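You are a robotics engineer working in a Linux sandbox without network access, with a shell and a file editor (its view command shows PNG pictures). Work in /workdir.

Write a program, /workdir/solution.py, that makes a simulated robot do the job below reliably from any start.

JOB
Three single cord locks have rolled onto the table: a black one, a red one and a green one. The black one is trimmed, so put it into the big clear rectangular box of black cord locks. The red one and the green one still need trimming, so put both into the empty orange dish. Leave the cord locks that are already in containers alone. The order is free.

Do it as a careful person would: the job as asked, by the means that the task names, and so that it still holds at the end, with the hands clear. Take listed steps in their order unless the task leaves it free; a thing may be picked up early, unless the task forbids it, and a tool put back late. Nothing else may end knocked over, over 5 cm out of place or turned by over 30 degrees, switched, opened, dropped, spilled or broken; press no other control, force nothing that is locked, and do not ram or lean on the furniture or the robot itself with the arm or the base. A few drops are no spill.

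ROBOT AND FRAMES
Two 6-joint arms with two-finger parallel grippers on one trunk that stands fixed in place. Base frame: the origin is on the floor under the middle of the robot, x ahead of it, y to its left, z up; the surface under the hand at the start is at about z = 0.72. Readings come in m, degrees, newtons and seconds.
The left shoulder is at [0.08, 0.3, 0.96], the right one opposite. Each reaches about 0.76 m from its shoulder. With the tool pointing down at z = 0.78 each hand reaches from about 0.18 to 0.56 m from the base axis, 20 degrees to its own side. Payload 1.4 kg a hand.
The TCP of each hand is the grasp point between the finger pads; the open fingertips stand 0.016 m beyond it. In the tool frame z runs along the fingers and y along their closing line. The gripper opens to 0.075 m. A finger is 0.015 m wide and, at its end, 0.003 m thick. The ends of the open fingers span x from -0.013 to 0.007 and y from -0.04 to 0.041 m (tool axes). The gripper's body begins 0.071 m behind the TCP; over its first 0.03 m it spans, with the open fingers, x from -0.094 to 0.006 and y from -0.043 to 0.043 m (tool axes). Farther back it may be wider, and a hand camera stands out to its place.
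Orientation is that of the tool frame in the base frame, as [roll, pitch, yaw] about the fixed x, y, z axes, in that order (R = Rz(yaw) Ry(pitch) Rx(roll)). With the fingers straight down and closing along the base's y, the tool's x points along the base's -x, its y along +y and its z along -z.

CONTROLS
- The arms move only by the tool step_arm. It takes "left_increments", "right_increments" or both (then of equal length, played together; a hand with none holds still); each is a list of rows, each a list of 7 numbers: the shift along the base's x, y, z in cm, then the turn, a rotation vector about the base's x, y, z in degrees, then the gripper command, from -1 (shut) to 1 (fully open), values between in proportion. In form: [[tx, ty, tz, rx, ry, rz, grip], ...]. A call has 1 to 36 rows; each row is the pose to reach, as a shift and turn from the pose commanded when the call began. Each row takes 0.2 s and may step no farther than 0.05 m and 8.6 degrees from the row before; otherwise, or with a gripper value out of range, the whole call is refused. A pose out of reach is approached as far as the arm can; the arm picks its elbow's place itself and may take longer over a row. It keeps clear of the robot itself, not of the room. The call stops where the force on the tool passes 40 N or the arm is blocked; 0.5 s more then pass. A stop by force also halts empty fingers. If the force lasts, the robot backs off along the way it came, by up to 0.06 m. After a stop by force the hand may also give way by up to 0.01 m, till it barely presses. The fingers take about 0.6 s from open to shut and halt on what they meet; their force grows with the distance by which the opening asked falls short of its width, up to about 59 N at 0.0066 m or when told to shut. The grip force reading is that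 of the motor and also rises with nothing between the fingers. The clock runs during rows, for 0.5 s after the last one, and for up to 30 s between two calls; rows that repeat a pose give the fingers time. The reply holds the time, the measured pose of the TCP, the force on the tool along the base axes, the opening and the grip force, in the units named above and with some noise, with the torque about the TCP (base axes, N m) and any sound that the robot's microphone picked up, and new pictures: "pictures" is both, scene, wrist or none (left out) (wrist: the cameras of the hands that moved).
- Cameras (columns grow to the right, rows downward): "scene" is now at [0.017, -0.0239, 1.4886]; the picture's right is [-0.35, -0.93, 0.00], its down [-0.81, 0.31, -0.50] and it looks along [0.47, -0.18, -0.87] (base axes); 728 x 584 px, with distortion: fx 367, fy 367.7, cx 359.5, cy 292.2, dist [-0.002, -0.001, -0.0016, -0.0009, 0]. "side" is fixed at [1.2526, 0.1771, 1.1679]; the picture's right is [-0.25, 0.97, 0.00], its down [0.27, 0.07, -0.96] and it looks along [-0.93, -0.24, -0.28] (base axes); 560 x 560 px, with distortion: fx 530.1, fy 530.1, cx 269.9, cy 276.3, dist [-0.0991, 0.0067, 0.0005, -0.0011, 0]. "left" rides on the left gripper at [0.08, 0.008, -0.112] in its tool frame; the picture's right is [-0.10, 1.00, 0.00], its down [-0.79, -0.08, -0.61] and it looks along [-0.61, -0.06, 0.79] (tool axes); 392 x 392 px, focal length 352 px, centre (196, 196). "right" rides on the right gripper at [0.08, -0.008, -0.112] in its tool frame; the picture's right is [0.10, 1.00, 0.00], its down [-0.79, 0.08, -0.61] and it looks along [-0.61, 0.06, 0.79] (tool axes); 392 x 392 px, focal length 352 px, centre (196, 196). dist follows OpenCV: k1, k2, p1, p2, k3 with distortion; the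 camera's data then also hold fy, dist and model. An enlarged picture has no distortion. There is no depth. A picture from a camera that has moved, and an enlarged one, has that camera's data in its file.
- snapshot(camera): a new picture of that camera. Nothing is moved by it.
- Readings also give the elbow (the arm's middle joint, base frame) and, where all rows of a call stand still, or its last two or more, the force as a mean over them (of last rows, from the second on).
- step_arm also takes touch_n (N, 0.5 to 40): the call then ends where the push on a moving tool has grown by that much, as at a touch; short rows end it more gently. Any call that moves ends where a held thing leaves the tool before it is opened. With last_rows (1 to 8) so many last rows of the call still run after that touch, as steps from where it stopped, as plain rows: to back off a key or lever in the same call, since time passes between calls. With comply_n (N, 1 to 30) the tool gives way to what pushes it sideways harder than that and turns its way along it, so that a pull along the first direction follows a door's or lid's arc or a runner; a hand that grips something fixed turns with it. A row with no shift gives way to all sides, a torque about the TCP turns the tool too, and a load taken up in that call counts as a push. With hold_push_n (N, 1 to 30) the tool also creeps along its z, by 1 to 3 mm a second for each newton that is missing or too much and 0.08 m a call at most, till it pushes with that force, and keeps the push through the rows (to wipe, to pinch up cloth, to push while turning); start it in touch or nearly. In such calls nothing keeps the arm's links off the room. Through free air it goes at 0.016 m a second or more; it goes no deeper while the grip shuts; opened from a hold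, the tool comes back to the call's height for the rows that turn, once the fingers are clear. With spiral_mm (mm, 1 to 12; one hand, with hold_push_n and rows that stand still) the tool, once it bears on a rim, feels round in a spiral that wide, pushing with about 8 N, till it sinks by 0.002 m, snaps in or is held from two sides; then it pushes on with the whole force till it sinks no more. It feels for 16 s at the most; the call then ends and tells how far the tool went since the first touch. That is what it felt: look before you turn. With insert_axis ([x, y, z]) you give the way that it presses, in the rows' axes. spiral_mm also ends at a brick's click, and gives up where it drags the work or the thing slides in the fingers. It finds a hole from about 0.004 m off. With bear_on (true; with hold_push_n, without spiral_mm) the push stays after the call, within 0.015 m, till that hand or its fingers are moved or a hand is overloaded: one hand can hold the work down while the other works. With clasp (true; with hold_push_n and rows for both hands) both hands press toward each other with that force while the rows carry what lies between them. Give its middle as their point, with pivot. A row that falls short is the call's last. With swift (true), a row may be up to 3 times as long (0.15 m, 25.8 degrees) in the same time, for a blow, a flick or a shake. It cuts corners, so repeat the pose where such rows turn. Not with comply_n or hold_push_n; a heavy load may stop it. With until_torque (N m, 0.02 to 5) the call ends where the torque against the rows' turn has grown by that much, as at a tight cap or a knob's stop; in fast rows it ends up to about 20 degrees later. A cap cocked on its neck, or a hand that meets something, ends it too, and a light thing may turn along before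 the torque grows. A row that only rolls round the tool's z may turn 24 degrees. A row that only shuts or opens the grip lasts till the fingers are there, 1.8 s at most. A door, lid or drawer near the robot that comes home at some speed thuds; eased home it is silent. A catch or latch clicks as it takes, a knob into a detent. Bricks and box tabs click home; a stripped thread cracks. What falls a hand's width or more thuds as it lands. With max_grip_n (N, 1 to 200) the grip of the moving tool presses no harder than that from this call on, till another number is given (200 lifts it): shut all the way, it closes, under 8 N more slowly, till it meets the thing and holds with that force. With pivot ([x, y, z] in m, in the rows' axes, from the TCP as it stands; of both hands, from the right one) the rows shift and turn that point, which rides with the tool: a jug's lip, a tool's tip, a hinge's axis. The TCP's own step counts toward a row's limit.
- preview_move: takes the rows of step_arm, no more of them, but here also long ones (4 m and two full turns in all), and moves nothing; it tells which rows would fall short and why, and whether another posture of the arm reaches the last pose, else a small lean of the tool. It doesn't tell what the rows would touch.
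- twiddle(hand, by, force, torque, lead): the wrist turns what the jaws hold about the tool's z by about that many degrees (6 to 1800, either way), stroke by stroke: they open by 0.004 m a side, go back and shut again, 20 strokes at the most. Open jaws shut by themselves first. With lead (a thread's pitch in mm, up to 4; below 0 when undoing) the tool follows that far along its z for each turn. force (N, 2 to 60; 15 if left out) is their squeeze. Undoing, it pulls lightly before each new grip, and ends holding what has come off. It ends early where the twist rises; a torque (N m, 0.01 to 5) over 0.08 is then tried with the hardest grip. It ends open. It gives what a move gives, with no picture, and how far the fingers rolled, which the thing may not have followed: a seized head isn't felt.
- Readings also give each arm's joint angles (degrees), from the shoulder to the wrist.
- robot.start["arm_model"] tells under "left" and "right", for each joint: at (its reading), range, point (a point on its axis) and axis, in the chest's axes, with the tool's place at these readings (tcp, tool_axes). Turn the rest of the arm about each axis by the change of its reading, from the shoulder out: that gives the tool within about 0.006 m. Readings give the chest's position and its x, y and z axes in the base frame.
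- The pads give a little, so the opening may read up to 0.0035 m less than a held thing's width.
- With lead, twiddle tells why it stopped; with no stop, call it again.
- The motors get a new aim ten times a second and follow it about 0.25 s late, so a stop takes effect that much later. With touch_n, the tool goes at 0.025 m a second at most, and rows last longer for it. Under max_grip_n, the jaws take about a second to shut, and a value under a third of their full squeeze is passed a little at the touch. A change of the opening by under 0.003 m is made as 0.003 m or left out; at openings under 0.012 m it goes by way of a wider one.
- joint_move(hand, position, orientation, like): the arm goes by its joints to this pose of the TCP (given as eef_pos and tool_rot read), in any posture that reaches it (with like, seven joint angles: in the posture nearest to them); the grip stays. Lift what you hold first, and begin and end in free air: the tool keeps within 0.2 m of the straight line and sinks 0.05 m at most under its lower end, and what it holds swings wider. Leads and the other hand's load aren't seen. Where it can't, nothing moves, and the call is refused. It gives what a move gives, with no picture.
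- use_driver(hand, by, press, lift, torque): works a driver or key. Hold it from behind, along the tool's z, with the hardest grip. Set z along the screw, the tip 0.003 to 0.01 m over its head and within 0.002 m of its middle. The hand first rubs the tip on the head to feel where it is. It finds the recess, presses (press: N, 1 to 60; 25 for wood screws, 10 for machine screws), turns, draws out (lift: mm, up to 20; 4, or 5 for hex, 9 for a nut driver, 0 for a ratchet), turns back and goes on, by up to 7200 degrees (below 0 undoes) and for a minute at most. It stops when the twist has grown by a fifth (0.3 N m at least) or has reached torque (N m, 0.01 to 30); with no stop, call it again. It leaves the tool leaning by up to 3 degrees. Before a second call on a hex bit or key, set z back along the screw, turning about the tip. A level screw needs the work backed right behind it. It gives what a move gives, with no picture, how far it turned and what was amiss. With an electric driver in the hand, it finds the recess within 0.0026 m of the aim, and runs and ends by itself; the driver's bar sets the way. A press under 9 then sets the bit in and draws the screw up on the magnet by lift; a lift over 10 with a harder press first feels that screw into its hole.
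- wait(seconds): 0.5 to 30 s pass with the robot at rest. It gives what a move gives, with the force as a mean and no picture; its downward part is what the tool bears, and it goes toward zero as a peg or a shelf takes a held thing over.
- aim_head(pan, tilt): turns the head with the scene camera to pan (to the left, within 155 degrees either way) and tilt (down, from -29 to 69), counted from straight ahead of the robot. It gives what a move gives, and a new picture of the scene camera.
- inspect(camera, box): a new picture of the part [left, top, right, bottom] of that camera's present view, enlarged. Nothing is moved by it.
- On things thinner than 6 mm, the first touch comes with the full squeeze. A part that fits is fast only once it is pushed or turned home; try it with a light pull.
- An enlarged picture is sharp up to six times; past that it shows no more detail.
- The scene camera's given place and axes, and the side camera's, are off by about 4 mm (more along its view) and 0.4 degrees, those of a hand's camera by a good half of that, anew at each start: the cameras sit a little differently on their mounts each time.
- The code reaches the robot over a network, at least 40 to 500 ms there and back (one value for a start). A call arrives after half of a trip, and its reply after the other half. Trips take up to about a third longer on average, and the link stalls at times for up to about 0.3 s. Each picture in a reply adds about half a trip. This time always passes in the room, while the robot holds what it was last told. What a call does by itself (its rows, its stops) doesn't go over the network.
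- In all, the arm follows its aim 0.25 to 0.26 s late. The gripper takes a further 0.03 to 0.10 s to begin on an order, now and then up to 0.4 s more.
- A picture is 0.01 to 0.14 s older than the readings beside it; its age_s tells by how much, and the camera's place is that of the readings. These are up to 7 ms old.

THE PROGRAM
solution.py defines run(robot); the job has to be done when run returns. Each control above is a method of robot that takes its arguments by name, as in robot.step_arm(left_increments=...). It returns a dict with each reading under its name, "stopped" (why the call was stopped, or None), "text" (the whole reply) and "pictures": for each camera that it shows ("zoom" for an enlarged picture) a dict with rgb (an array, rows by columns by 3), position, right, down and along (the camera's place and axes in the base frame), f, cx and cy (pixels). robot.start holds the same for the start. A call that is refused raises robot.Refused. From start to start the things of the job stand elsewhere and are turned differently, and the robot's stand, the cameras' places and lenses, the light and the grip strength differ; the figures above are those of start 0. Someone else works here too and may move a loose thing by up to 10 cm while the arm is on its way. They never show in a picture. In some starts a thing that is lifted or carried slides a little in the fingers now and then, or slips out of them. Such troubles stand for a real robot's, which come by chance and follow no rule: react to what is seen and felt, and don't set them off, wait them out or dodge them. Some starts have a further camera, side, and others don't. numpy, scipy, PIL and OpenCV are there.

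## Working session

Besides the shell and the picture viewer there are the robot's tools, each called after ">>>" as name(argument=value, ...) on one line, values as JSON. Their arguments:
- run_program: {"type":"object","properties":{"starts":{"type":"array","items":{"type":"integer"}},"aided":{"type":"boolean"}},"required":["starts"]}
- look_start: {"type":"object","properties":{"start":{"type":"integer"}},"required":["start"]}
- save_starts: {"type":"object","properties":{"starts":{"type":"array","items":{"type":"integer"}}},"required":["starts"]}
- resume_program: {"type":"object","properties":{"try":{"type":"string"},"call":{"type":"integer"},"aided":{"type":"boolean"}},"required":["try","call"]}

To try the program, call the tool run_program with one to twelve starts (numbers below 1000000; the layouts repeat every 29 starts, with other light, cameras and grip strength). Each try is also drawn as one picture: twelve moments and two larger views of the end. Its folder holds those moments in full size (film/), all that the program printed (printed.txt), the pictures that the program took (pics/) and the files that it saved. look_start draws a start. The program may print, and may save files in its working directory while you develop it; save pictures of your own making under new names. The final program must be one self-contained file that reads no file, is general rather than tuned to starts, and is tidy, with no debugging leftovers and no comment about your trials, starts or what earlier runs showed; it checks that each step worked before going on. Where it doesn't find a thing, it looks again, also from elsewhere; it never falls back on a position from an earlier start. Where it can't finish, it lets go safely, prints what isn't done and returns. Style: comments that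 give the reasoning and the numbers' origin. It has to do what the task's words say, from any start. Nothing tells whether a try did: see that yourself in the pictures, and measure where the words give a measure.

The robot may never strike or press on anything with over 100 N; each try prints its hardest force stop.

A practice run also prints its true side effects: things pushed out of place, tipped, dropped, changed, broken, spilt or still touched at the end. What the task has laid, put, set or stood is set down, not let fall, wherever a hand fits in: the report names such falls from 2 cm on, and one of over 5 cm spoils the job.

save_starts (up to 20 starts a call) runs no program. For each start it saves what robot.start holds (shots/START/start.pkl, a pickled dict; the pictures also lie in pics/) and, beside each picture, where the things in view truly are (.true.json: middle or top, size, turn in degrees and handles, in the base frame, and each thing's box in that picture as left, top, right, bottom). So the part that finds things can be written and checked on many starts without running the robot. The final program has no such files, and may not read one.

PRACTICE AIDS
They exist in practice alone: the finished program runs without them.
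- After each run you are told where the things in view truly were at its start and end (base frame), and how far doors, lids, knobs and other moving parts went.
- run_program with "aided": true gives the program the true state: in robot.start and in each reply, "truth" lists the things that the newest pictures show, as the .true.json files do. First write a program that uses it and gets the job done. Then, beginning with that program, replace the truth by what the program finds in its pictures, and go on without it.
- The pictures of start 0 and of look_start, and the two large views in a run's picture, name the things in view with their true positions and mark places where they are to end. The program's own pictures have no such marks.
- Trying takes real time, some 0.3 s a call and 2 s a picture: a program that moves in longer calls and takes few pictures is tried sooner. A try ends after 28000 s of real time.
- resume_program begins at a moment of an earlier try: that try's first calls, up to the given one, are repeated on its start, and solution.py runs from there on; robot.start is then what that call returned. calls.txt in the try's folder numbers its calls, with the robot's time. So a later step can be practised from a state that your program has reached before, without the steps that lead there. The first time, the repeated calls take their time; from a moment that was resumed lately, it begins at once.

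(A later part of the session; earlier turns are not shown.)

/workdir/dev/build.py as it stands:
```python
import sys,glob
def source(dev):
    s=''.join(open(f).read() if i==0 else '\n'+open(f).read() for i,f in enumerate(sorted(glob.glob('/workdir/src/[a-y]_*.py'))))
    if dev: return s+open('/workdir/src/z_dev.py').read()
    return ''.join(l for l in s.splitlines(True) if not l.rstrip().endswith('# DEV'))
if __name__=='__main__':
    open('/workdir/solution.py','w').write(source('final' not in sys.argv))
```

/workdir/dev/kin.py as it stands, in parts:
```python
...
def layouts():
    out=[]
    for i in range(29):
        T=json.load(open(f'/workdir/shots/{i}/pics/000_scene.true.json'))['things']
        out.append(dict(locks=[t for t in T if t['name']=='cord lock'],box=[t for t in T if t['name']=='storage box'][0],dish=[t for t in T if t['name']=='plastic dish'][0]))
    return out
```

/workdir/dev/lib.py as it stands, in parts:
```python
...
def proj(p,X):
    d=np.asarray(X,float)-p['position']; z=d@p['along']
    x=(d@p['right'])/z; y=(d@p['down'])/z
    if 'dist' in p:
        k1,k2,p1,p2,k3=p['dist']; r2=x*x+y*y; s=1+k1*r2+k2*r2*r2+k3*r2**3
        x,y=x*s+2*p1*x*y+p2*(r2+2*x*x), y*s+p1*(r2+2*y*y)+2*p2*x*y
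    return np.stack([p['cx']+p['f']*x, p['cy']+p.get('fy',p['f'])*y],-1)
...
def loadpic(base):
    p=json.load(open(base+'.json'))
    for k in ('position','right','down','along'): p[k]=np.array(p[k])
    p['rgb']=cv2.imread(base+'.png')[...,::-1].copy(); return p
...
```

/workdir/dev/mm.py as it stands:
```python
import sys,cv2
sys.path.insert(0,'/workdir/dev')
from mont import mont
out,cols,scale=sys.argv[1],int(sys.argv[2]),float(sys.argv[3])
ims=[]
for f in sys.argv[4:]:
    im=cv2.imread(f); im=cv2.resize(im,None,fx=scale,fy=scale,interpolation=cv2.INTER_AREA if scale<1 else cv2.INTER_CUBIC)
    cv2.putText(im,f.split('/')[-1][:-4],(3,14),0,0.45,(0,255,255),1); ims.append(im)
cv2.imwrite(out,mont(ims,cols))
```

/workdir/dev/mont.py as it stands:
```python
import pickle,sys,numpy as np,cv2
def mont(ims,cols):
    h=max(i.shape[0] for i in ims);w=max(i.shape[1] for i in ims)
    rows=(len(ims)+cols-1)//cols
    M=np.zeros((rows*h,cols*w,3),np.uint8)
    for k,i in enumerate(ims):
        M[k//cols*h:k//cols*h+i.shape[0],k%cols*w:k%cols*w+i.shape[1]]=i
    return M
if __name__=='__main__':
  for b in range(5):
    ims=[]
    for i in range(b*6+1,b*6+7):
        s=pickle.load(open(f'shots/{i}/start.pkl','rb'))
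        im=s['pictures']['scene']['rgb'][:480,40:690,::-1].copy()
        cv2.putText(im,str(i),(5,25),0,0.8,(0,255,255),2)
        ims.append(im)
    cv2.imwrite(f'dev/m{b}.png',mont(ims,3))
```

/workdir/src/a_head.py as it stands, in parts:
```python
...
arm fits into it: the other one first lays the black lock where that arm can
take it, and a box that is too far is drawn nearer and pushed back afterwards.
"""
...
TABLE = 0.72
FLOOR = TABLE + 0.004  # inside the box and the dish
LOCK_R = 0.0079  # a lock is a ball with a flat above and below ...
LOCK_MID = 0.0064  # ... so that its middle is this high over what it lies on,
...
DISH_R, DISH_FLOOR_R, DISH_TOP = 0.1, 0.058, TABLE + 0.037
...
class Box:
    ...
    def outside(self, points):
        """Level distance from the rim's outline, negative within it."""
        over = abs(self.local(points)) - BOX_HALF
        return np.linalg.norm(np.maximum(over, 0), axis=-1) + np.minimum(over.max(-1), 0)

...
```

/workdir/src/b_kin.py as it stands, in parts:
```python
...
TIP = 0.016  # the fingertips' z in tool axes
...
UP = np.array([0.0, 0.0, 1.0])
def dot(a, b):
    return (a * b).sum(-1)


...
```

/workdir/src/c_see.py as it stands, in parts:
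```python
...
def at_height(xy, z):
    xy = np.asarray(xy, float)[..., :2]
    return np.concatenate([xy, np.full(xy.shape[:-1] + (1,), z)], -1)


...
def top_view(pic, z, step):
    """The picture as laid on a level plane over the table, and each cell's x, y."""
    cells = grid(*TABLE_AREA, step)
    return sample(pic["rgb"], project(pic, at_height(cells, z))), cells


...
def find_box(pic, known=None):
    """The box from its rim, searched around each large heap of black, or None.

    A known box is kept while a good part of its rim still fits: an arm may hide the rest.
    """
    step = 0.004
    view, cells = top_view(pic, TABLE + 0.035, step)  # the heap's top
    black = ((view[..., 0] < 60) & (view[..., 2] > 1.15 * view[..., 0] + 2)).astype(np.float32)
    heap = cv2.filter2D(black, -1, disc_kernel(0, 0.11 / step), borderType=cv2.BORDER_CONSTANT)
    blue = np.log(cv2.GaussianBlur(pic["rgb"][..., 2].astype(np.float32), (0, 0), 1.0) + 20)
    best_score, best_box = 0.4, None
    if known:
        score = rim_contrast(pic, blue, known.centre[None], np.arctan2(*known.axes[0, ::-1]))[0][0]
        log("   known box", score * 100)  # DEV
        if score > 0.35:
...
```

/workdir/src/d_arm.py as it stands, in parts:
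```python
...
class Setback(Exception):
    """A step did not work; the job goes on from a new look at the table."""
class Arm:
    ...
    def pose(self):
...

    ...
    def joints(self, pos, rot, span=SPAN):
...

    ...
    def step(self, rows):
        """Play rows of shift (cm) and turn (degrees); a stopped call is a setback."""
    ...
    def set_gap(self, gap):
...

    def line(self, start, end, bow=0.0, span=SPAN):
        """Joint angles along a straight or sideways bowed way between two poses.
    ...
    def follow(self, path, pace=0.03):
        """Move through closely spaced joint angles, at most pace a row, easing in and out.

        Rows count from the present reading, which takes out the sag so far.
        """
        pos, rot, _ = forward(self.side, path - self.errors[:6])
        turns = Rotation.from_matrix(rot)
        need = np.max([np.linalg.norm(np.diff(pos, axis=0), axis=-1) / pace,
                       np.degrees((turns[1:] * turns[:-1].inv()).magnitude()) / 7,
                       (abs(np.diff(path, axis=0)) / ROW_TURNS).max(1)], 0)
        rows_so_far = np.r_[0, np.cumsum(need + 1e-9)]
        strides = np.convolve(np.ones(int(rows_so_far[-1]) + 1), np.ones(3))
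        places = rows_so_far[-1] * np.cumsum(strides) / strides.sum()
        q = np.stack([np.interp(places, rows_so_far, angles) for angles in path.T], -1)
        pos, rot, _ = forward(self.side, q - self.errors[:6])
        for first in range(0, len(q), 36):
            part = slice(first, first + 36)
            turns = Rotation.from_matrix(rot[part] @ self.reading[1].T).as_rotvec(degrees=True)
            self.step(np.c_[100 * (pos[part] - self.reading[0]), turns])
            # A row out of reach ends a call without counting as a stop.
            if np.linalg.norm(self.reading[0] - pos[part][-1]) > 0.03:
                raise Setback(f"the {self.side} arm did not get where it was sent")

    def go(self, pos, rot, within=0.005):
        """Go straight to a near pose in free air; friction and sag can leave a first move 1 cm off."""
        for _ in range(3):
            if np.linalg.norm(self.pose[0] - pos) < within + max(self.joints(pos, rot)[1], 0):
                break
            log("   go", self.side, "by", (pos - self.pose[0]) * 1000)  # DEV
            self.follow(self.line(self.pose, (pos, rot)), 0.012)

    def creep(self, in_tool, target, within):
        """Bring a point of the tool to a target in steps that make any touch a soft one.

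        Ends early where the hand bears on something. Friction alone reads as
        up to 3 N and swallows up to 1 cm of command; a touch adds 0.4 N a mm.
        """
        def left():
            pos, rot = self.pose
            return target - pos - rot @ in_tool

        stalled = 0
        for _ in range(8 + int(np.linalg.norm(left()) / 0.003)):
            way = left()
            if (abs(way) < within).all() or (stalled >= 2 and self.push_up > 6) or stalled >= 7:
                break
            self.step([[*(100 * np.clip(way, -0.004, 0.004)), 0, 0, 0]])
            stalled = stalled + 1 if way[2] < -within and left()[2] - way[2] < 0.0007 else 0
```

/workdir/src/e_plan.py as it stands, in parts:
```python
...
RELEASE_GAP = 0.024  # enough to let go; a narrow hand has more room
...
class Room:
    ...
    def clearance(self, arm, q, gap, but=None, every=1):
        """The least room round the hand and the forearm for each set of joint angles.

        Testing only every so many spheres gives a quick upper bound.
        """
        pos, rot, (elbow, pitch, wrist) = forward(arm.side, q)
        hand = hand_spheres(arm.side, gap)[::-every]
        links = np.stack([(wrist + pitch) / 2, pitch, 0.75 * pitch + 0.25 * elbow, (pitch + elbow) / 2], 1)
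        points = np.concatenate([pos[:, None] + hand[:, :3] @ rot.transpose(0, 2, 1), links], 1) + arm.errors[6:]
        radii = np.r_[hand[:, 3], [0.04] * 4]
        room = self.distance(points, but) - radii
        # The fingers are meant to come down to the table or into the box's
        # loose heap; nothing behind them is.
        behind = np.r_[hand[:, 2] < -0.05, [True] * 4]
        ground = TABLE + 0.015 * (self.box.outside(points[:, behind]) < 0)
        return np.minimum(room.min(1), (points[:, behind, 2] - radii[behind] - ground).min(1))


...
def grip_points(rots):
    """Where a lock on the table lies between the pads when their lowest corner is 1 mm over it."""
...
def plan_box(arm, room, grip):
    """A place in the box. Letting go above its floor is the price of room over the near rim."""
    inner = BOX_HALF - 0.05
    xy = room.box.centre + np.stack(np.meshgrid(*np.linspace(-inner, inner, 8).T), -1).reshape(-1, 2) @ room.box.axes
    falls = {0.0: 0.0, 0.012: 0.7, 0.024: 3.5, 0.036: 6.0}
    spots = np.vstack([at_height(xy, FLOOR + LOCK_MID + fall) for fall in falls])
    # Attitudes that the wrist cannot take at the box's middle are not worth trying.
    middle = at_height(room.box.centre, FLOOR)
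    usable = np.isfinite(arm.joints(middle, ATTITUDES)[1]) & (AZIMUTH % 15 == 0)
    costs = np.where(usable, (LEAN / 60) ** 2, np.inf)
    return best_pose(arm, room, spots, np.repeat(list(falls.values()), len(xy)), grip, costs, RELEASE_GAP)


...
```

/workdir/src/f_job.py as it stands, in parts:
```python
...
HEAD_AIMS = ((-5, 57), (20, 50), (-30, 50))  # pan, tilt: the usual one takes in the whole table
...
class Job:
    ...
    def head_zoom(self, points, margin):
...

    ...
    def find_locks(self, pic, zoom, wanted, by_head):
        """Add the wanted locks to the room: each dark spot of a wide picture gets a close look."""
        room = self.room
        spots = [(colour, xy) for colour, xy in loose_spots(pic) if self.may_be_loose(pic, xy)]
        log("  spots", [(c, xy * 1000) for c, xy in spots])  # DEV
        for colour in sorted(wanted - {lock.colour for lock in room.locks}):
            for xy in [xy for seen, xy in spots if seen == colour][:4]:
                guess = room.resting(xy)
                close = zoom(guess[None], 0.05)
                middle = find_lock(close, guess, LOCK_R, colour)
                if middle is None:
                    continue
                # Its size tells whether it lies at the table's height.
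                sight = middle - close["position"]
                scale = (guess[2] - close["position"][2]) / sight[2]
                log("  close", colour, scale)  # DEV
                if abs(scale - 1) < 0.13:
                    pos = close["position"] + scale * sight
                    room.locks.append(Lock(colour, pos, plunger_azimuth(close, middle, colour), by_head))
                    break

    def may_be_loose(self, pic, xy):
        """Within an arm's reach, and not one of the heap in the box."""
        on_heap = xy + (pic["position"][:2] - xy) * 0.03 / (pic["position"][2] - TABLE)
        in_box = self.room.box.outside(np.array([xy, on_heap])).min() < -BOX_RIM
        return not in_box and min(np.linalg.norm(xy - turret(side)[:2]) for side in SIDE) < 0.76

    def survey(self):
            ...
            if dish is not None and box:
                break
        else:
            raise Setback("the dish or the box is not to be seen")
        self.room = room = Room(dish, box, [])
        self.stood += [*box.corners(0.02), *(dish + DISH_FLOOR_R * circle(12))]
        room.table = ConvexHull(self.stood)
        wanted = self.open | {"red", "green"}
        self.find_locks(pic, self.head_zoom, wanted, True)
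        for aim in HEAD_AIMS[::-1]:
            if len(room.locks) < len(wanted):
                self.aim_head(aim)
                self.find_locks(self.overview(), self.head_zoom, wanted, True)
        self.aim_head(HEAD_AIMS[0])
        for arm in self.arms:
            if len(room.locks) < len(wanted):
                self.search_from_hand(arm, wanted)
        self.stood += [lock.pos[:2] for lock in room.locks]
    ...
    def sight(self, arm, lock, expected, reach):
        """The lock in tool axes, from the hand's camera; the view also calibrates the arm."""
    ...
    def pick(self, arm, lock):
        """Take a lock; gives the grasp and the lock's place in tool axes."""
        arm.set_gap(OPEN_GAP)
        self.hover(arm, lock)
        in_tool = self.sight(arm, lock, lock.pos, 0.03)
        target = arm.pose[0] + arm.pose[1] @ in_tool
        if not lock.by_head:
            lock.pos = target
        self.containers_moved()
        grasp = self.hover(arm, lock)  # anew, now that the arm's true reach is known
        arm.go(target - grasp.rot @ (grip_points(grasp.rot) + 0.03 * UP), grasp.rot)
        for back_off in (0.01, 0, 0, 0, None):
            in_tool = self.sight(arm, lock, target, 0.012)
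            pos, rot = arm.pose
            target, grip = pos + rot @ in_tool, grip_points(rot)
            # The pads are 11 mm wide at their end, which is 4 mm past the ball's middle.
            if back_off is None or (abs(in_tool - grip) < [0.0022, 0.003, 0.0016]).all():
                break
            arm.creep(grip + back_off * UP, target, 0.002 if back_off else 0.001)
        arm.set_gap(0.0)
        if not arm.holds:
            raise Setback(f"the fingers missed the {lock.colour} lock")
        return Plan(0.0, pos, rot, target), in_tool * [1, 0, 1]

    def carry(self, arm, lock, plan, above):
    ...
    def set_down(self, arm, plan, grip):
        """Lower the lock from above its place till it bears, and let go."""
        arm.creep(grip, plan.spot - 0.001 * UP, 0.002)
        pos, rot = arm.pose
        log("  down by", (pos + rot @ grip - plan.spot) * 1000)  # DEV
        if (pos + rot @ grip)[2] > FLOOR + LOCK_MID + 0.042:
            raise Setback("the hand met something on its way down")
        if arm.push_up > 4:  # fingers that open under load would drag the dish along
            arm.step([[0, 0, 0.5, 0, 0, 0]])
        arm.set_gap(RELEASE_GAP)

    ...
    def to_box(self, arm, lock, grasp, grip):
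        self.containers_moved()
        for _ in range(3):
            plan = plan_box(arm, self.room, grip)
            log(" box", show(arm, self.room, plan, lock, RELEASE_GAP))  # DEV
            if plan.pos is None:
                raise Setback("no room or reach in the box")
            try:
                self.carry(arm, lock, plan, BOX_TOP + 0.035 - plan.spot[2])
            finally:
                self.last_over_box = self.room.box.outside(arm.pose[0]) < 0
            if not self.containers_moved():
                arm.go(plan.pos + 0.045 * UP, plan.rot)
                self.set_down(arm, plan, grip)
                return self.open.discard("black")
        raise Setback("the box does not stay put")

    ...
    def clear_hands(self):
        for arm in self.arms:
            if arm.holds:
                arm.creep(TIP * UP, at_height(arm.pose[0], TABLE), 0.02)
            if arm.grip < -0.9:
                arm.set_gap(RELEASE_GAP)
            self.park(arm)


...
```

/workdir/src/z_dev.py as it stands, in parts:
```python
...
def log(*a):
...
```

View /tmp/a.png

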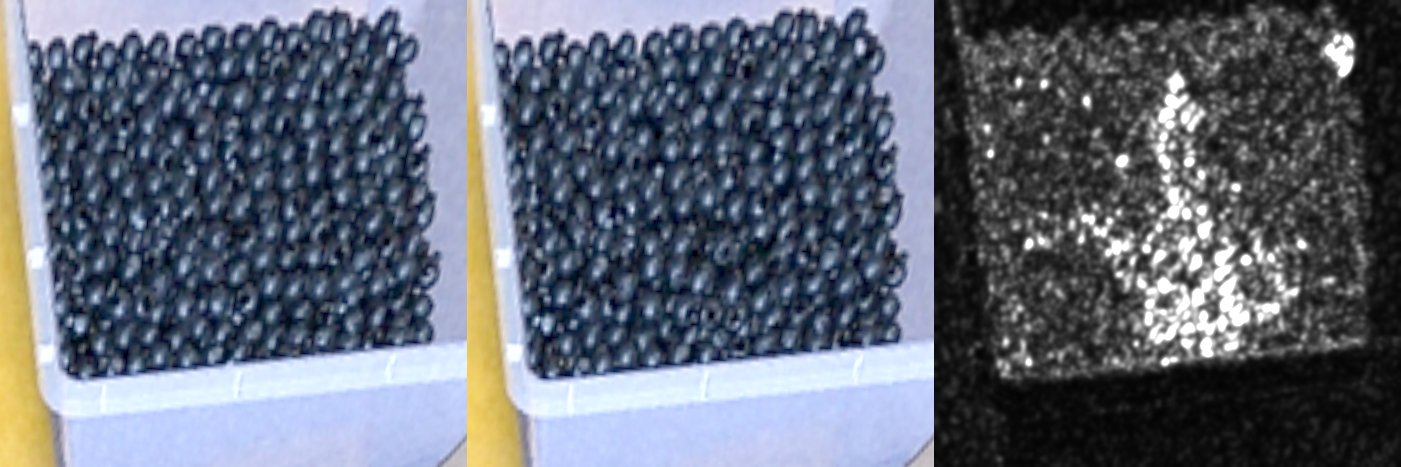

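```bash
cd /workdir && ls shots/5 shots/5/pics; python3 - <<'E'
import json
t=json.load(open('/workdir/shots/5/pics/000_scene.true.json'))
print(type(t)); 
for x in (t if isinstance(t,list) else t.get('things',t)):
    print(str(x)[:260])
E
```

```text
shots/5:
pics
start.pkl

shots/5/pics:
000_left.json
000_left.png
000_left.true.json
000_right.json
000_right.png
000_right.true.json
000_scene.json
000_scene.png
000_scene.true.json
000_side.json
000_side.png
000_side.true.json
<class 'dict'>
{'name': 'cord lock', 'centre': [0.587, 0.103, 0.726], 'size': [0.016, 0.016, 0.013], 'yaw': 122.0, 'tilt': 0, 'foot_top_z': [0.72, 0.733], 'box': [262, 304, 269, 309]}
{'name': 'storage box', 'centre': [0.693, -0.192, 0.788], 'size': [0.313, 0.285, 0.136], 'yaw': -174.0, 'tilt': 0, 'foot_top_z': [0.72, 0.855], 'box': [294, 186, 418, 301]}
{'name': 'cord lock', 'centre': [0.571, 0.031, 0.726], 'size': [0.016, 0.016, 0.013], 'yaw': 97.0, 'tilt': 0, 'foot_top_z': [0.72, 0.733], 'box': [289, 303, 294, 309]}
{'name': 'plastic dish', 'centre': [0.351, -0.039, 0.739], 'size': [0.2, 0.198, 0.037], 'yaw': -138.0, 'tilt': 0, 'foot_top_z': [0.72, 0.757], 'box': [290, 330, 373, 408]}
{'name': 'cord lock', 'centre': [0.518, 0.092, 0.726], 'size': [0.016, 0.016, 0.013], 'yaw': -45.0, 'tilt': 0, 'foot_top_z': [0.72, 0.733], 'box': [269, 324, 275, 329]}
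{'name': 'kitchen scale tare button', 'centre': [0.509, -0.57, 0.739], 'handles': [[0.509, -0.57, 0.741]], 'moves': 'slides', 'axis': [0.0, 0.0, -1.0], 'now': -0.0, 'shut_open': [0.0, 0.002], 'box': [491, 272, 497, 277]}
{'name': 'kitchen scale', 'centre': [0.595, -0.515, 0.729], 'size': [0.17, 0.22, 0.018], 'yaw': -90.0, 'tilt': 0, 'foot_top_z': [0.72, 0.738], 'box': [456, 230, 504, 291]}
{'name': 'red cord lock plunger', 'centre': [0.57, 0.038, 0.726], 'moves': 'slides', 'axis': [0.12, -0.99, 0.0], 'now': -0.0, 'shut_open': [0.0, 0.003]}
{'name': 'power lead', 'centre': [0.451, 0.361, 0.547], 'corners': [[0.525, 0.345, 0.55], [0.525, 0.345, 0.55], [0.389, 0.391, 0.548], [0.397, 0.375, 0.549]], 'top_z': 0.55}
{'name': 'record key', 'centre': [0.512, 0.367, 0.561], 'moves': 'slides', 'axis': [0.0, 0.0, -1.0], 'now': -0.0, 'shut_open': [0.0, 0.001]}
{'name': 'power bank plug', 'centre': [0.377, 0.406, 0.548], 'size': [0.026, 0.008, 0.016], 'yaw': 136.0, 'tilt': 90, 'foot_top_z': [0.544, 0.552], 'box': [174, 420, 185, 433]}
{'name': 'recorder plug', 'centre': [0.543, 0.34, 0.55], 'size': [0.026, 0.008, 0.016], 'yaw': 156.0, 'tilt': 90, 'foot_top_z': [0.546, 0.554]}
{'name': 'carrying loop', 'centre': [0.44, 0.4, 0.535], 'corners': [[0.431, 0.376, 0.537], [0.466, 0.406, 0.532], [0.44, 0.441, 0.533], [0.4, 0.4, 0.54]], 'top_z': 0.54, 'box': [169, 397, 192, 419]}
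{'name': 'recorder fan', 'centre': [0.54, 0.384, 0.553], 'moves': 'turns', 'axis': [0.0, 0.0, 1.0], 'pivot': [0.54, 0.384, 0.551], 'now': 0.0, 'shut_open': [0.0, 360.0], 'box': [182, 365, 193, 375]}
{'name': 'data recorder', 'centre': [0.548, 0.383, 0.54], 'size': [0.074, 0.04, 0.078], 'yaw': 156.0, 'tilt': 90, 'foot_top_z': [0.52, 0.56], 'box': [171, 355, 193, 384]}
{'name': 'power bank', 'centre': [0.424, 0.471, 0.54], 'size': [0.066, 0.04, 0.152], 'yaw': 136.0, 'tilt': 90, 'foot_top_z': [0.52, 0.56], 'box': [127, 394, 187, 443]}
```

```bash
cd /workdir && cat dev/t_plan.py; sed -n 1,200p dev/kin.py | grep -n "def layouts" -A25
```

```text
import sys,pickle,json,time
sys.path.insert(0,'/workdir/dev')
from build import source
from kin import layouts
exec(source(True))
_log=log
class R: pass
LAY=layouts()
def setup(i):
    global log
    r=R(); r.start=pickle.load(open(f'/workdir/shots/{i}/start.pkl','rb')); l=LAY[i]
    log=lambda *a:None
    j=Job(r); y=np.radians(l['box']['yaw'])
    box=Box(np.array(l['box']['centre'][:2]),np.array([[np.cos(y),np.sin(y)],[-np.sin(y),np.cos(y)]]))
    locks=[Lock(c,np.array(t['centre']),t['yaw'],True) for c,t in zip(('black','red','green'),l['locks'])]
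    j.room=Room(np.array(l['dish']['centre'][:2]),box,locks)
    j.room.table=ConvexHull([*box.corners(.02),*(j.room.dish+DISH_FLOOR_R*circle(12)),*[k.pos[:2] for k in locks]])
    return j
if __name__=='__main__':
  for i in map(int,sys.argv[1:]):
    j=setup(i); room=j.room; t0=time.time(); print('==',i,end=' ')
    while room.locks:
        l,arm,d=j.choose()
        g=plan_grasp(arm,room,l); c=g.cost; G=grip_points(g.rot)
        sh=lambda p,gap=OPEN_GAP:show(arm,room,p,l,gap).split(' q ')[0].replace('cost ','c').replace('spot ','').replace('lean ','L').replace('incl ','I').replace('beyond ','b').replace('clear ','cl').replace('az ','A').replace('.0','')
        if d==j.to_dish: p=plan_dish(arm,room,l,g,G)
        elif d==j.to_box: p=plan_box(arm,room,G)
        else: p=plan_relay(arm,j.arms[1-j.arms.index(arm)],room,l,g,G)
        if d!=j.to_dish or c>4: print(l.colour[0],arm.side[0],sh(g),'>',d.__name__[3:],sh(p,RELEASE_GAP if d==j.to_box else OPEN_GAP))
        if d==j.to_table: l.pos=p.spot; l.plunger+=azimuth_of(p.rot)-azimuth_of(g.rot)
        else: room.locks=[k for k in room.locks if k is not l]

43:def layouts():
44-    out=[]
45-    for i in range(29):
46-        T=json.load(open(f'/workdir/shots/{i}/pics/000_scene.true.json'))['things']
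47-        out.append(dict(locks=[t for t in T if t['name']=='cord lock'],box=[t for t in T if t['name']=='storage box'][0],dish=[t for t in T if t['name']=='plastic dish'][0]))
48-    return out
```

```bash
cd /workdir && python3 - <<'E'
import sys; sys.path.insert(0,'dev')
from lib import *
from kin import layouts
L=layouts()
ims=[];res=[]
for i in range(40):
    l=L[i%29]; p=loadpic(f'shots/{i}/pics/000_scene'); y=np.radians(l['box']['yaw']); c=np.array(l['box']['centre'][:2])
    ax=np.array([[np.cos(y),np.sin(y)],[-np.sin(y),np.cos(y)]]); H=[0.1565,0.1425]
    # far wall
    best=max(((s*ax[k]@(c-p['position'][:2]),k,s) for k in (0,1) for s in (1,-1)))
    _,k,s=best; n=s*ax[k]; t=ax[1-k]
    zs=np.arange(0.85,0.70,-0.001); us=np.linspace(-0.07,0.07,40)
    P=np.array([[[*(c+n*(H[k]-0.013-0.09*(0.855-z))+u*t),z] for u in us] for z in zs])
    uv=(proj(p,P)-0.5).astype(np.float32); v=cv2.remap(p['rgb'],uv[...,0],uv[...,1],cv2.INTER_LINEAR).astype(float).mean(-1)
    prof=np.median(v,1); hi=np.median(prof[50:70]); lo=np.median(prof[-20:]); j=60+np.argmax(prof[60:]<(hi+lo)/2)
    res.append(round(zs[j]*1000))
print(res)
E
```

```text
[747, 750, 744, 736, 736, 748, 755, 737, 752, 750, 741, 736, 750, 739, 750, 748, 749, 746, 748, 754, 755, 750, 748, 739, 751, 751, 758, 765, 743, 749, 750, 734, 739, 741, 747, 754, 742, 748, 749, 733]
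```

```bash
cd /workdir && grep -n "spots\|close\|^survey" runs/017_start5/out.txt | tail -22 | cut -c1-250 | sed 's/  */ /g'; python3 dev/mm.py /tmp/a.png 4 0.5 runs/017_start5/pics/26[4567]_zoom.png
```

```text
101:survey dish [330.0 -20.0] box [ 686.0 -189.0] 6.5 [('black', [581.4, 103.8, 726.4], 120.0, ('green', [318.2, -12.9, 730.4], 292.0, ('red', [565.4, 31.4, 726.4], 96.0] {'red', 'black'}
180: spots [('red', [567.1, 31.3], ('black', [485.1, 31.3], ('red', [602.6, 354.2], ('red', [708.3, 304.8], ('black', [668.8, 384.8], ('red', [693.5, 480.6], ('red', [574.0, 386.8], ('red', [578.0, 333.4], ('red', [778.4, 305.8], ('black', [201.7,
181: close black 0.9704035845938319
182: close red 0.9718172728430209
183: spots [('black', [484.1, 34.2], ('red', [566.1, 35.2], ('red', [602.6, 342.3], ('red', [583.9, 325.5], ('black', [203.7, 295.9], ('red', [569.1, 378.9], ('black', [200.7, 8.6], ('red', [505.9, 392.7], ('black', [ 116.8, -367.7], ('black', [
184: spots [('red', [568.1, 28.3], ('black', [486.1, 27.3], ('red', [714.2, 301.8], ('red', [603.6, 365.0], ('red', [677.7, 452.9], ('red', [518.7, 412.4], ('red', [583.9, 349.2], ('black', [242.2, 299.9], ('black', [202.7, 41.1], ('red', [588.8,
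185: close green 0.9837081045492002
186:survey dish [330.0 -20.0] box [ 686.0 -189.0] 6.5 [('black', [486.8, 31.6, 726.4], 192.0, ('red', [565.4, 31.4, 726.4], 96.0, ('green', [318.7, -16.4, 730.4], 292.0] {'red', 'black'}
270: spots [('red', [567.1, 32.3], ('red', [609.6, 359.1], ('black', [201.7, 1.6], ('black', [201.7, 27.3], ('red', [578.9, 334.4], ('red', [599.7, 381.8], ('red', [779.4, 305.8], ('black', [203.7, 292.0], ('red', [580.9, 385.8], ('black', [232.
271: close green 0.9865401769906912
272: close red 0.9734054963853918
273:survey dish [330.0 -20.0] box [ 687.0 -189.0] 6.5 [('green', [318.2, -12.9, 730.4], 292.0, ('red', [565.4, 31.4, 726.4], 96.0] {'red'}
349: spots [('red', [780.4, 305.8], ('red', [607.6, 358.1], ('red', [323.2, -32.9], ('red', [591.8, 345.3], ('black', [201.7, 27.3], ('black', [200.7, 3.6], ('red', [693.5, 480.6], ('red', [752.7, 304.8], ('black', [232.3, 323.6], ('red', [552.3,
350: close red 0.9983743454450595
351: spots [('red', [710.3, 307.8], ('red', [603.6, 342.3], ('red', [579.9, 322.6], ('black', [203.7, 295.9], ('red', [676.7, 479.6], ('red', [323.2, -28.0], ('red', [509.8, 391.7], ('red', [600.7, 372.0], ('red', [584.9, 375.9], ('black', [200.7, 
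352: spots [('red', [716.2, 302.8], ('red', [324.2, -35.9], ('black', [201.7, -1.3], ('red', [612.5, 371.0], ('red', [448.6, 399.6], ('red', [677.7, 452.9], ('red', [697.4, 487.5], ('black', [201.7, 27.3], ('black', [242.2, 299.9], ('red', [591.8,
353: spots [('red', [671.8, 442.1], ('black', [667.8, 384.8], ('red', [325.2, -29.0], ('black', [201.7, 31.3], ('black', [201.7, 0.7], ('red', [606.6, 357.1], ('red', [597.7, 350.2], ('red', [578.0, 333.4], ('black', [235.3, 305.8], ('red', [596.
358: spots [('red', [644.1, 312.7], ('red', [625.4, 484.5], ('red', [458.5, 453.9], ('black', [446.6, 255.4], ('black', [395.3, 473.7], ('red', [591.8, 448.0], ('black', [740.9, 474.7], ('red', [554.3, 459.8], ('black', [335.0, 311.7], ('black', [78
361: spots [('red', [317.3, -23.0], ('black', [427.9, 316.7], ('black', [420.0, 164.6], ('black', [789.3, 214.9], ('red', [262.9, 35.2]]
364: spots [('red', [322.2, -21.1], ('black', [ 522.7, -329.2], ('green', [317.3, 0.7], ('black', [ 363.7, -229.4], ('black', [203.7, -87.2], ('black', [ 405.1, -423.0], ('black', [187.9, 90.5], ('black', [ 315.3, -452.6]]
365: close green 0.9659671650056648
370:survey dish [332.0 -20.0] box [ 687.0 -189.0] 6.5 [('red', [324.2, -33.1, 730.4], 88.0, ('green', [315.1, 0.1, 730.4], 292.0] set(
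```

View /tmp/a.png

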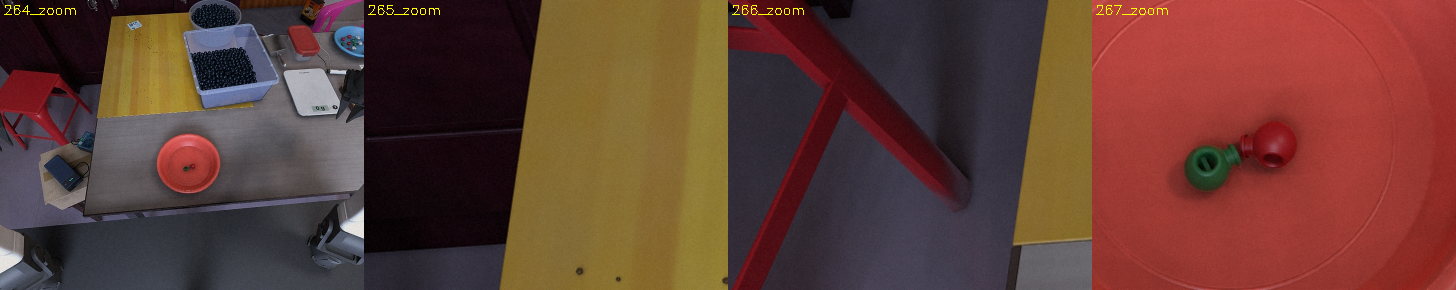

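```bash
cd /workdir && cat > dev/ed.py <<'E'
def rep(f, old, new, n=1):
    p='/workdir/src/'+f; s=open(p).read()
    assert s.count(old)>=1, ('missing', f, old[:60])
    assert n==0 or s.count(old)==n, ('count', s.count(old), old[:60])
    open(p,'w').write(s.replace(old,new))
def cut(f, start, end, new):
    """replace from start up to (not including) end; end None = to the file's end"""
    p='/workdir/src/'+f; s=open(p).read()
    i=s.index(start); j=len(s) if end is None else s.index(end,i+1)
    open(p,'w').write(s[:i]+new+s[j:])
E
python3 - <<'E'
import sys; sys.path.insert(0,'/workdir/dev')
from ed import *
rep('a_head.py','''take it, and a box that is too far is drawn nearer and pushed back afterwards.''','''take it.''')
rep('a_head.py','FLOOR = TABLE + 0.004  # inside the box and the dish','FLOOR = TABLE + 0.004  # inside the dish\nHEAP = TABLE + 0.031  # the top of the two layers of locks in the box')
rep('c_see.py','top_view(pic, TABLE + 0.035, step)  # the heap\'s top','top_view(pic, HEAP, step)')
rep('f_job.py','* 0.03 / (pic["position"][2] - TABLE)','* (HEAP - TABLE) / (pic["position"][2] - TABLE)')
cut('d_arm.py','    def go(self','\0' and None,'''    def go(self, pos, rot, within=0.005):
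        """Go straight to a near pose in free air; friction and sag can leave a first move 2 cm off."""
        within += max(self.joints(pos, rot)[1], 0)
        for _ in range(3):
            if np.linalg.norm(self.pose[0] - pos) > within:
                log("   go", self.side, "by", (pos - self.pose[0]) * 1000)  # DEV
                self.follow(self.line(self.pose, (pos, rot)), 0.012)
        if np.linalg.norm(self.pose[0] - pos) > within + 0.012:
            raise Setback(f"the {self.side} arm did not get where it was sent")

    def creep(self, in_tool, target, within, patience=0.016):
        """Bring a point of the tool to a target in steps that make any touch a soft one.

        Friction swallows up to 1.5 cm of command and reads as up to 4 N. More
        than that is a touch, and pushing on would only wind up the soft wrist.
        An axis with an infinite tolerance is left alone.
        """
        def left():
            pos, rot = self.pose
            return target - pos - rot @ in_tool

        swallowed = np.zeros(3)
        for _ in range(8 + int(np.linalg.norm(left()) / 0.003)):
            way = left()
            bears = swallowed[2] < -0.003 and self.push_up > 6
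            if (abs(way) < within).all() or np.linalg.norm(swallowed) > patience or bears:
                break
            shift = np.clip(way, -0.004, 0.004) * np.isfinite(within)
            self.step([[*(100 * shift), 0, 0, 0]])
            swallowed = (swallowed + shift) * (dot(way - left(), shift) < 0.4 * dot(shift, shift))

    def lower(self, in_tool, target, within):
        """Creep to just over a target, then straight down: a finger that is down must not be dragged."""
        self.creep(in_tool, target + 0.005 * UP, np.array([within, within, 0.003]))
        self.creep(in_tool, target, np.array([np.inf, np.inf, 0.0008]), patience=0.006)
''')
rep('d_arm.py','pos[part][-1]) > 0.03:','pos[part][-1]) > 0.05:')
rep('e_plan.py','''        # The fingers are meant to come down to the table or into the box's
        # loose heap; nothing behind them is.''','''        # The fingers are meant to come down to the table or the heap; nothing behind them is.''')
rep('e_plan.py','ground = TABLE + 0.015 * (self.box.outside(points[:, behind]) < 0)','ground = np.where(self.box.outside(points[:, behind]) < 0, HEAP, TABLE)')
rep('e_plan.py','''"""A place in the box. Letting go above its floor is the price of room over the near rim."""''','''"""A place on the heap in the box. Letting go above it is the price of room over the near rim."""''')
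rep('e_plan.py','falls = {0.0: 0.0, 0.012: 0.7, 0.024: 3.5, 0.036: 6.0}','falls = {0.003: 0.0, 0.012: 1.0, 0.022: 4.5, 0.032: 8.0}')
rep('e_plan.py','at_height(xy, FLOOR + LOCK_MID + fall)','at_height(xy, HEAP + LOCK_MID + fall)')
rep('e_plan.py','middle = at_height(room.box.centre, FLOOR)','middle = at_height(room.box.centre, HEAP)')
cut('f_job.py','        for back_off in (0.01, 0, 0, 0, None):','        arm.set_gap(0.0)','''        in_tool = self.sight(arm, lock, target, 0.012)
        pos, rot = arm.pose
        arm.creep(grip_points(rot) + 0.012 * UP, pos + rot @ in_tool, 0.0025)
        for tries_left in (3, 2, 1, 0):
            in_tool = self.sight(arm, lock, target, 0.012)
            pos, rot = arm.pose
            target, grip = pos + rot @ in_tool, grip_points(rot)
            # The pads are 11 mm wide at their end, which is 4 mm past the ball's middle.
            if not tries_left or (abs(in_tool - grip) < [0.0027, 0.003, 0.002]).all():
                break
            arm.lower(grip, target, 0.0012)
''')
cut('f_job.py','        arm.creep(grip, plan.spot - 0.001 * UP, 0.002)','        arm.set_gap(RELEASE_GAP)','''        arm.lower(grip, plan.spot, 0.004)
        pos, rot = arm.pose
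        log("  down by", (pos + rot @ grip - plan.spot) * 1000)  # DEV
        if (pos + rot @ grip - plan.spot)[2] > 0.015:
            raise Setback("the hand met something on its way down")
''')
rep('f_job.py','arm.go(plan.pos + 0.045 * UP, plan.rot)','arm.go(plan.pos + 0.035 * UP, plan.rot)')
rep('f_job.py','''        self.find_locks(pic, self.head_zoom, wanted, True)
        for aim in HEAD_AIMS[::-1]:''','''        # In the wide picture a lock hardly stands out from the dish.
        for view in (self.head_zoom(at_height([dish], TABLE), DISH_R), pic):
            self.find_locks(view, self.head_zoom, wanted, True)
        for aim in HEAD_AIMS[::-1]:''')
rep('f_job.py','if seen == colour][:4]','if seen == colour][:5]')
rep('f_job.py','arm.creep(TIP * UP, at_height(arm.pose[0], TABLE), 0.02)','arm.lower(TIP * UP, at_height(arm.pose[0] + TIP * arm.pose[1][:, 2], TABLE), 0.01)')
E
python3 dev/build.py; nproc; (seq 0 28 | xargs -P 4 -n 1 python3 dev/t_plan.py > /tmp/plans.txt 2>&1); grep -o "^==.*\|.*box.*" /tmp/plans.txt | cut -c1-200 | head -0; python3 - <<'E'
s=open('/tmp/plans.txt').read().split('== ')
for b in sorted(s[1:],key=lambda b:int(b.split()[0])):
    print(b.split()[0], [l.split('>')[1].strip() for l in b.splitlines() if '> box' in l], 'relay' if 'table' in b else '')
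E
```

```text
2
0 ['box c0.5 [ 656.3 -243.3  760.4] A90 L-5 I-28 b-39.3 cl28.9'] relay
1 ['box c4.6 [720.7 -67.2 769.4] A60 L52 I-21 b-10.4 cl15.5'] relay
2 ['box c0.9 [644 -48.4 760.4] A60 L10 I-42 b-26.6 cl24.8'] 
3 ['box c0.4 [ 673.3 -300.7  760.4] A60 L5 I-35 b-30.4 cl30.3'] relay
4 ['box c0.4 [ 692.9 -189.4  760.4] A-60 L15 I35 b-36.2 cl33'] relay
5 ['box c0.6 [ 676.5 -180.4  760.4] A-90 L-10 I28 b-30.3 cl29.2'] relay
6 ['box c0.4 [ 630.1 -133.1  760.4] A75 L10 I-28 b-39.1 cl36.5'] relay
7 ['box c0.9 [ 710 -120.9  760.4] A-90 L5 I42 b-32.7 cl24.6'] relay
8 ['box c2.1 [617.7 -90.3 760.4] A-150 L-10 I35 b-15.1 cl19.1'] 
9 ['box c2.3 [696.2  -1.2 760.4] A75 L5 I-42 b-4 cl25.3'] 
10 ['box c0.6 [ 693.1 -140.1  760.4] A-90 L5 I35 b-29.5 cl29'] relay
11 ['box c0.6 [ 687.2 -103.8  760.4] A-90 L-5 I35 b-31.9 cl30.2'] relay
12 ['box c1.3 [639.5 -66.6 760.4] A75 L10 I-42 b-13.3 cl24.5'] 
13 ['box c2.9 [711.9 -48.4 769.4] A75 L35 I-35 b-8.1 cl21.2'] relay
14 ['box c3.7 [676.7 -60.7 769.4] A90 L-15 I-42 b-8.9 cl17.5'] 
15 ['box c0.2 [ 602.8 -181.6  760.4] A30 L20 I-7 b-28.1 cl29.5'] relay
16 ['box c0.7 [ 601.8 -107.7  760.4] A75 L0 I-42 b-30.6 cl27.7'] 
17 ['box c4.9 [ 618.5 -106  769.4] A75 L-20 I-35 b-5.5 cl14.9'] 
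18 ['box c5.7 [732 -67 769.4] A135 L-10 I-42 b-6.7 cl11.3'] relay
19 ['box c0.9 [ 708.5 -114.4  760.4] A-90 L-5 I35 b-14.5 cl27.4'] relay
20 ['box c0.4 [ 644.5 -297.7  760.4] A-60 L15 I21 b-38.4 cl30.6'] relay
21 ['box c0.8 [ 719.4 -130.1  760.4] A-75 L5 I42 b-22.6 cl25.7'] relay
22 ['box c0.6 [657.3 -96.7 760.4] A-90 L-10 I28 b-36.3 cl28.3'] relay
23 ['box c0.4 [ 667.5 -103  760.4] A90 L10 I-35 b-33.5 cl28.2'] 
24 ['box c0.4 [ 678.4 -169.1  760.4] A90 L5 I-35 b-38.3 cl29.3'] relay
25 ['box c0.5 [ 685.4 -137.7  760.4] A-75 L0 I35 b-30.9 cl30.2'] relay
26 ['box c0.7 [ 707.9 -202.7  760.4] A105 L10 I-35 b-26.5 cl29.6'] relay
27 ['box c5.6 [ 681.7 -129  769.4] A75 L10 I-35 b-11.8 cl10.4'] relay
28 ['box c8.2 [643.7  31.8 760.4] A0 L35 I-14 b-12.7 cl2.9'] 
```

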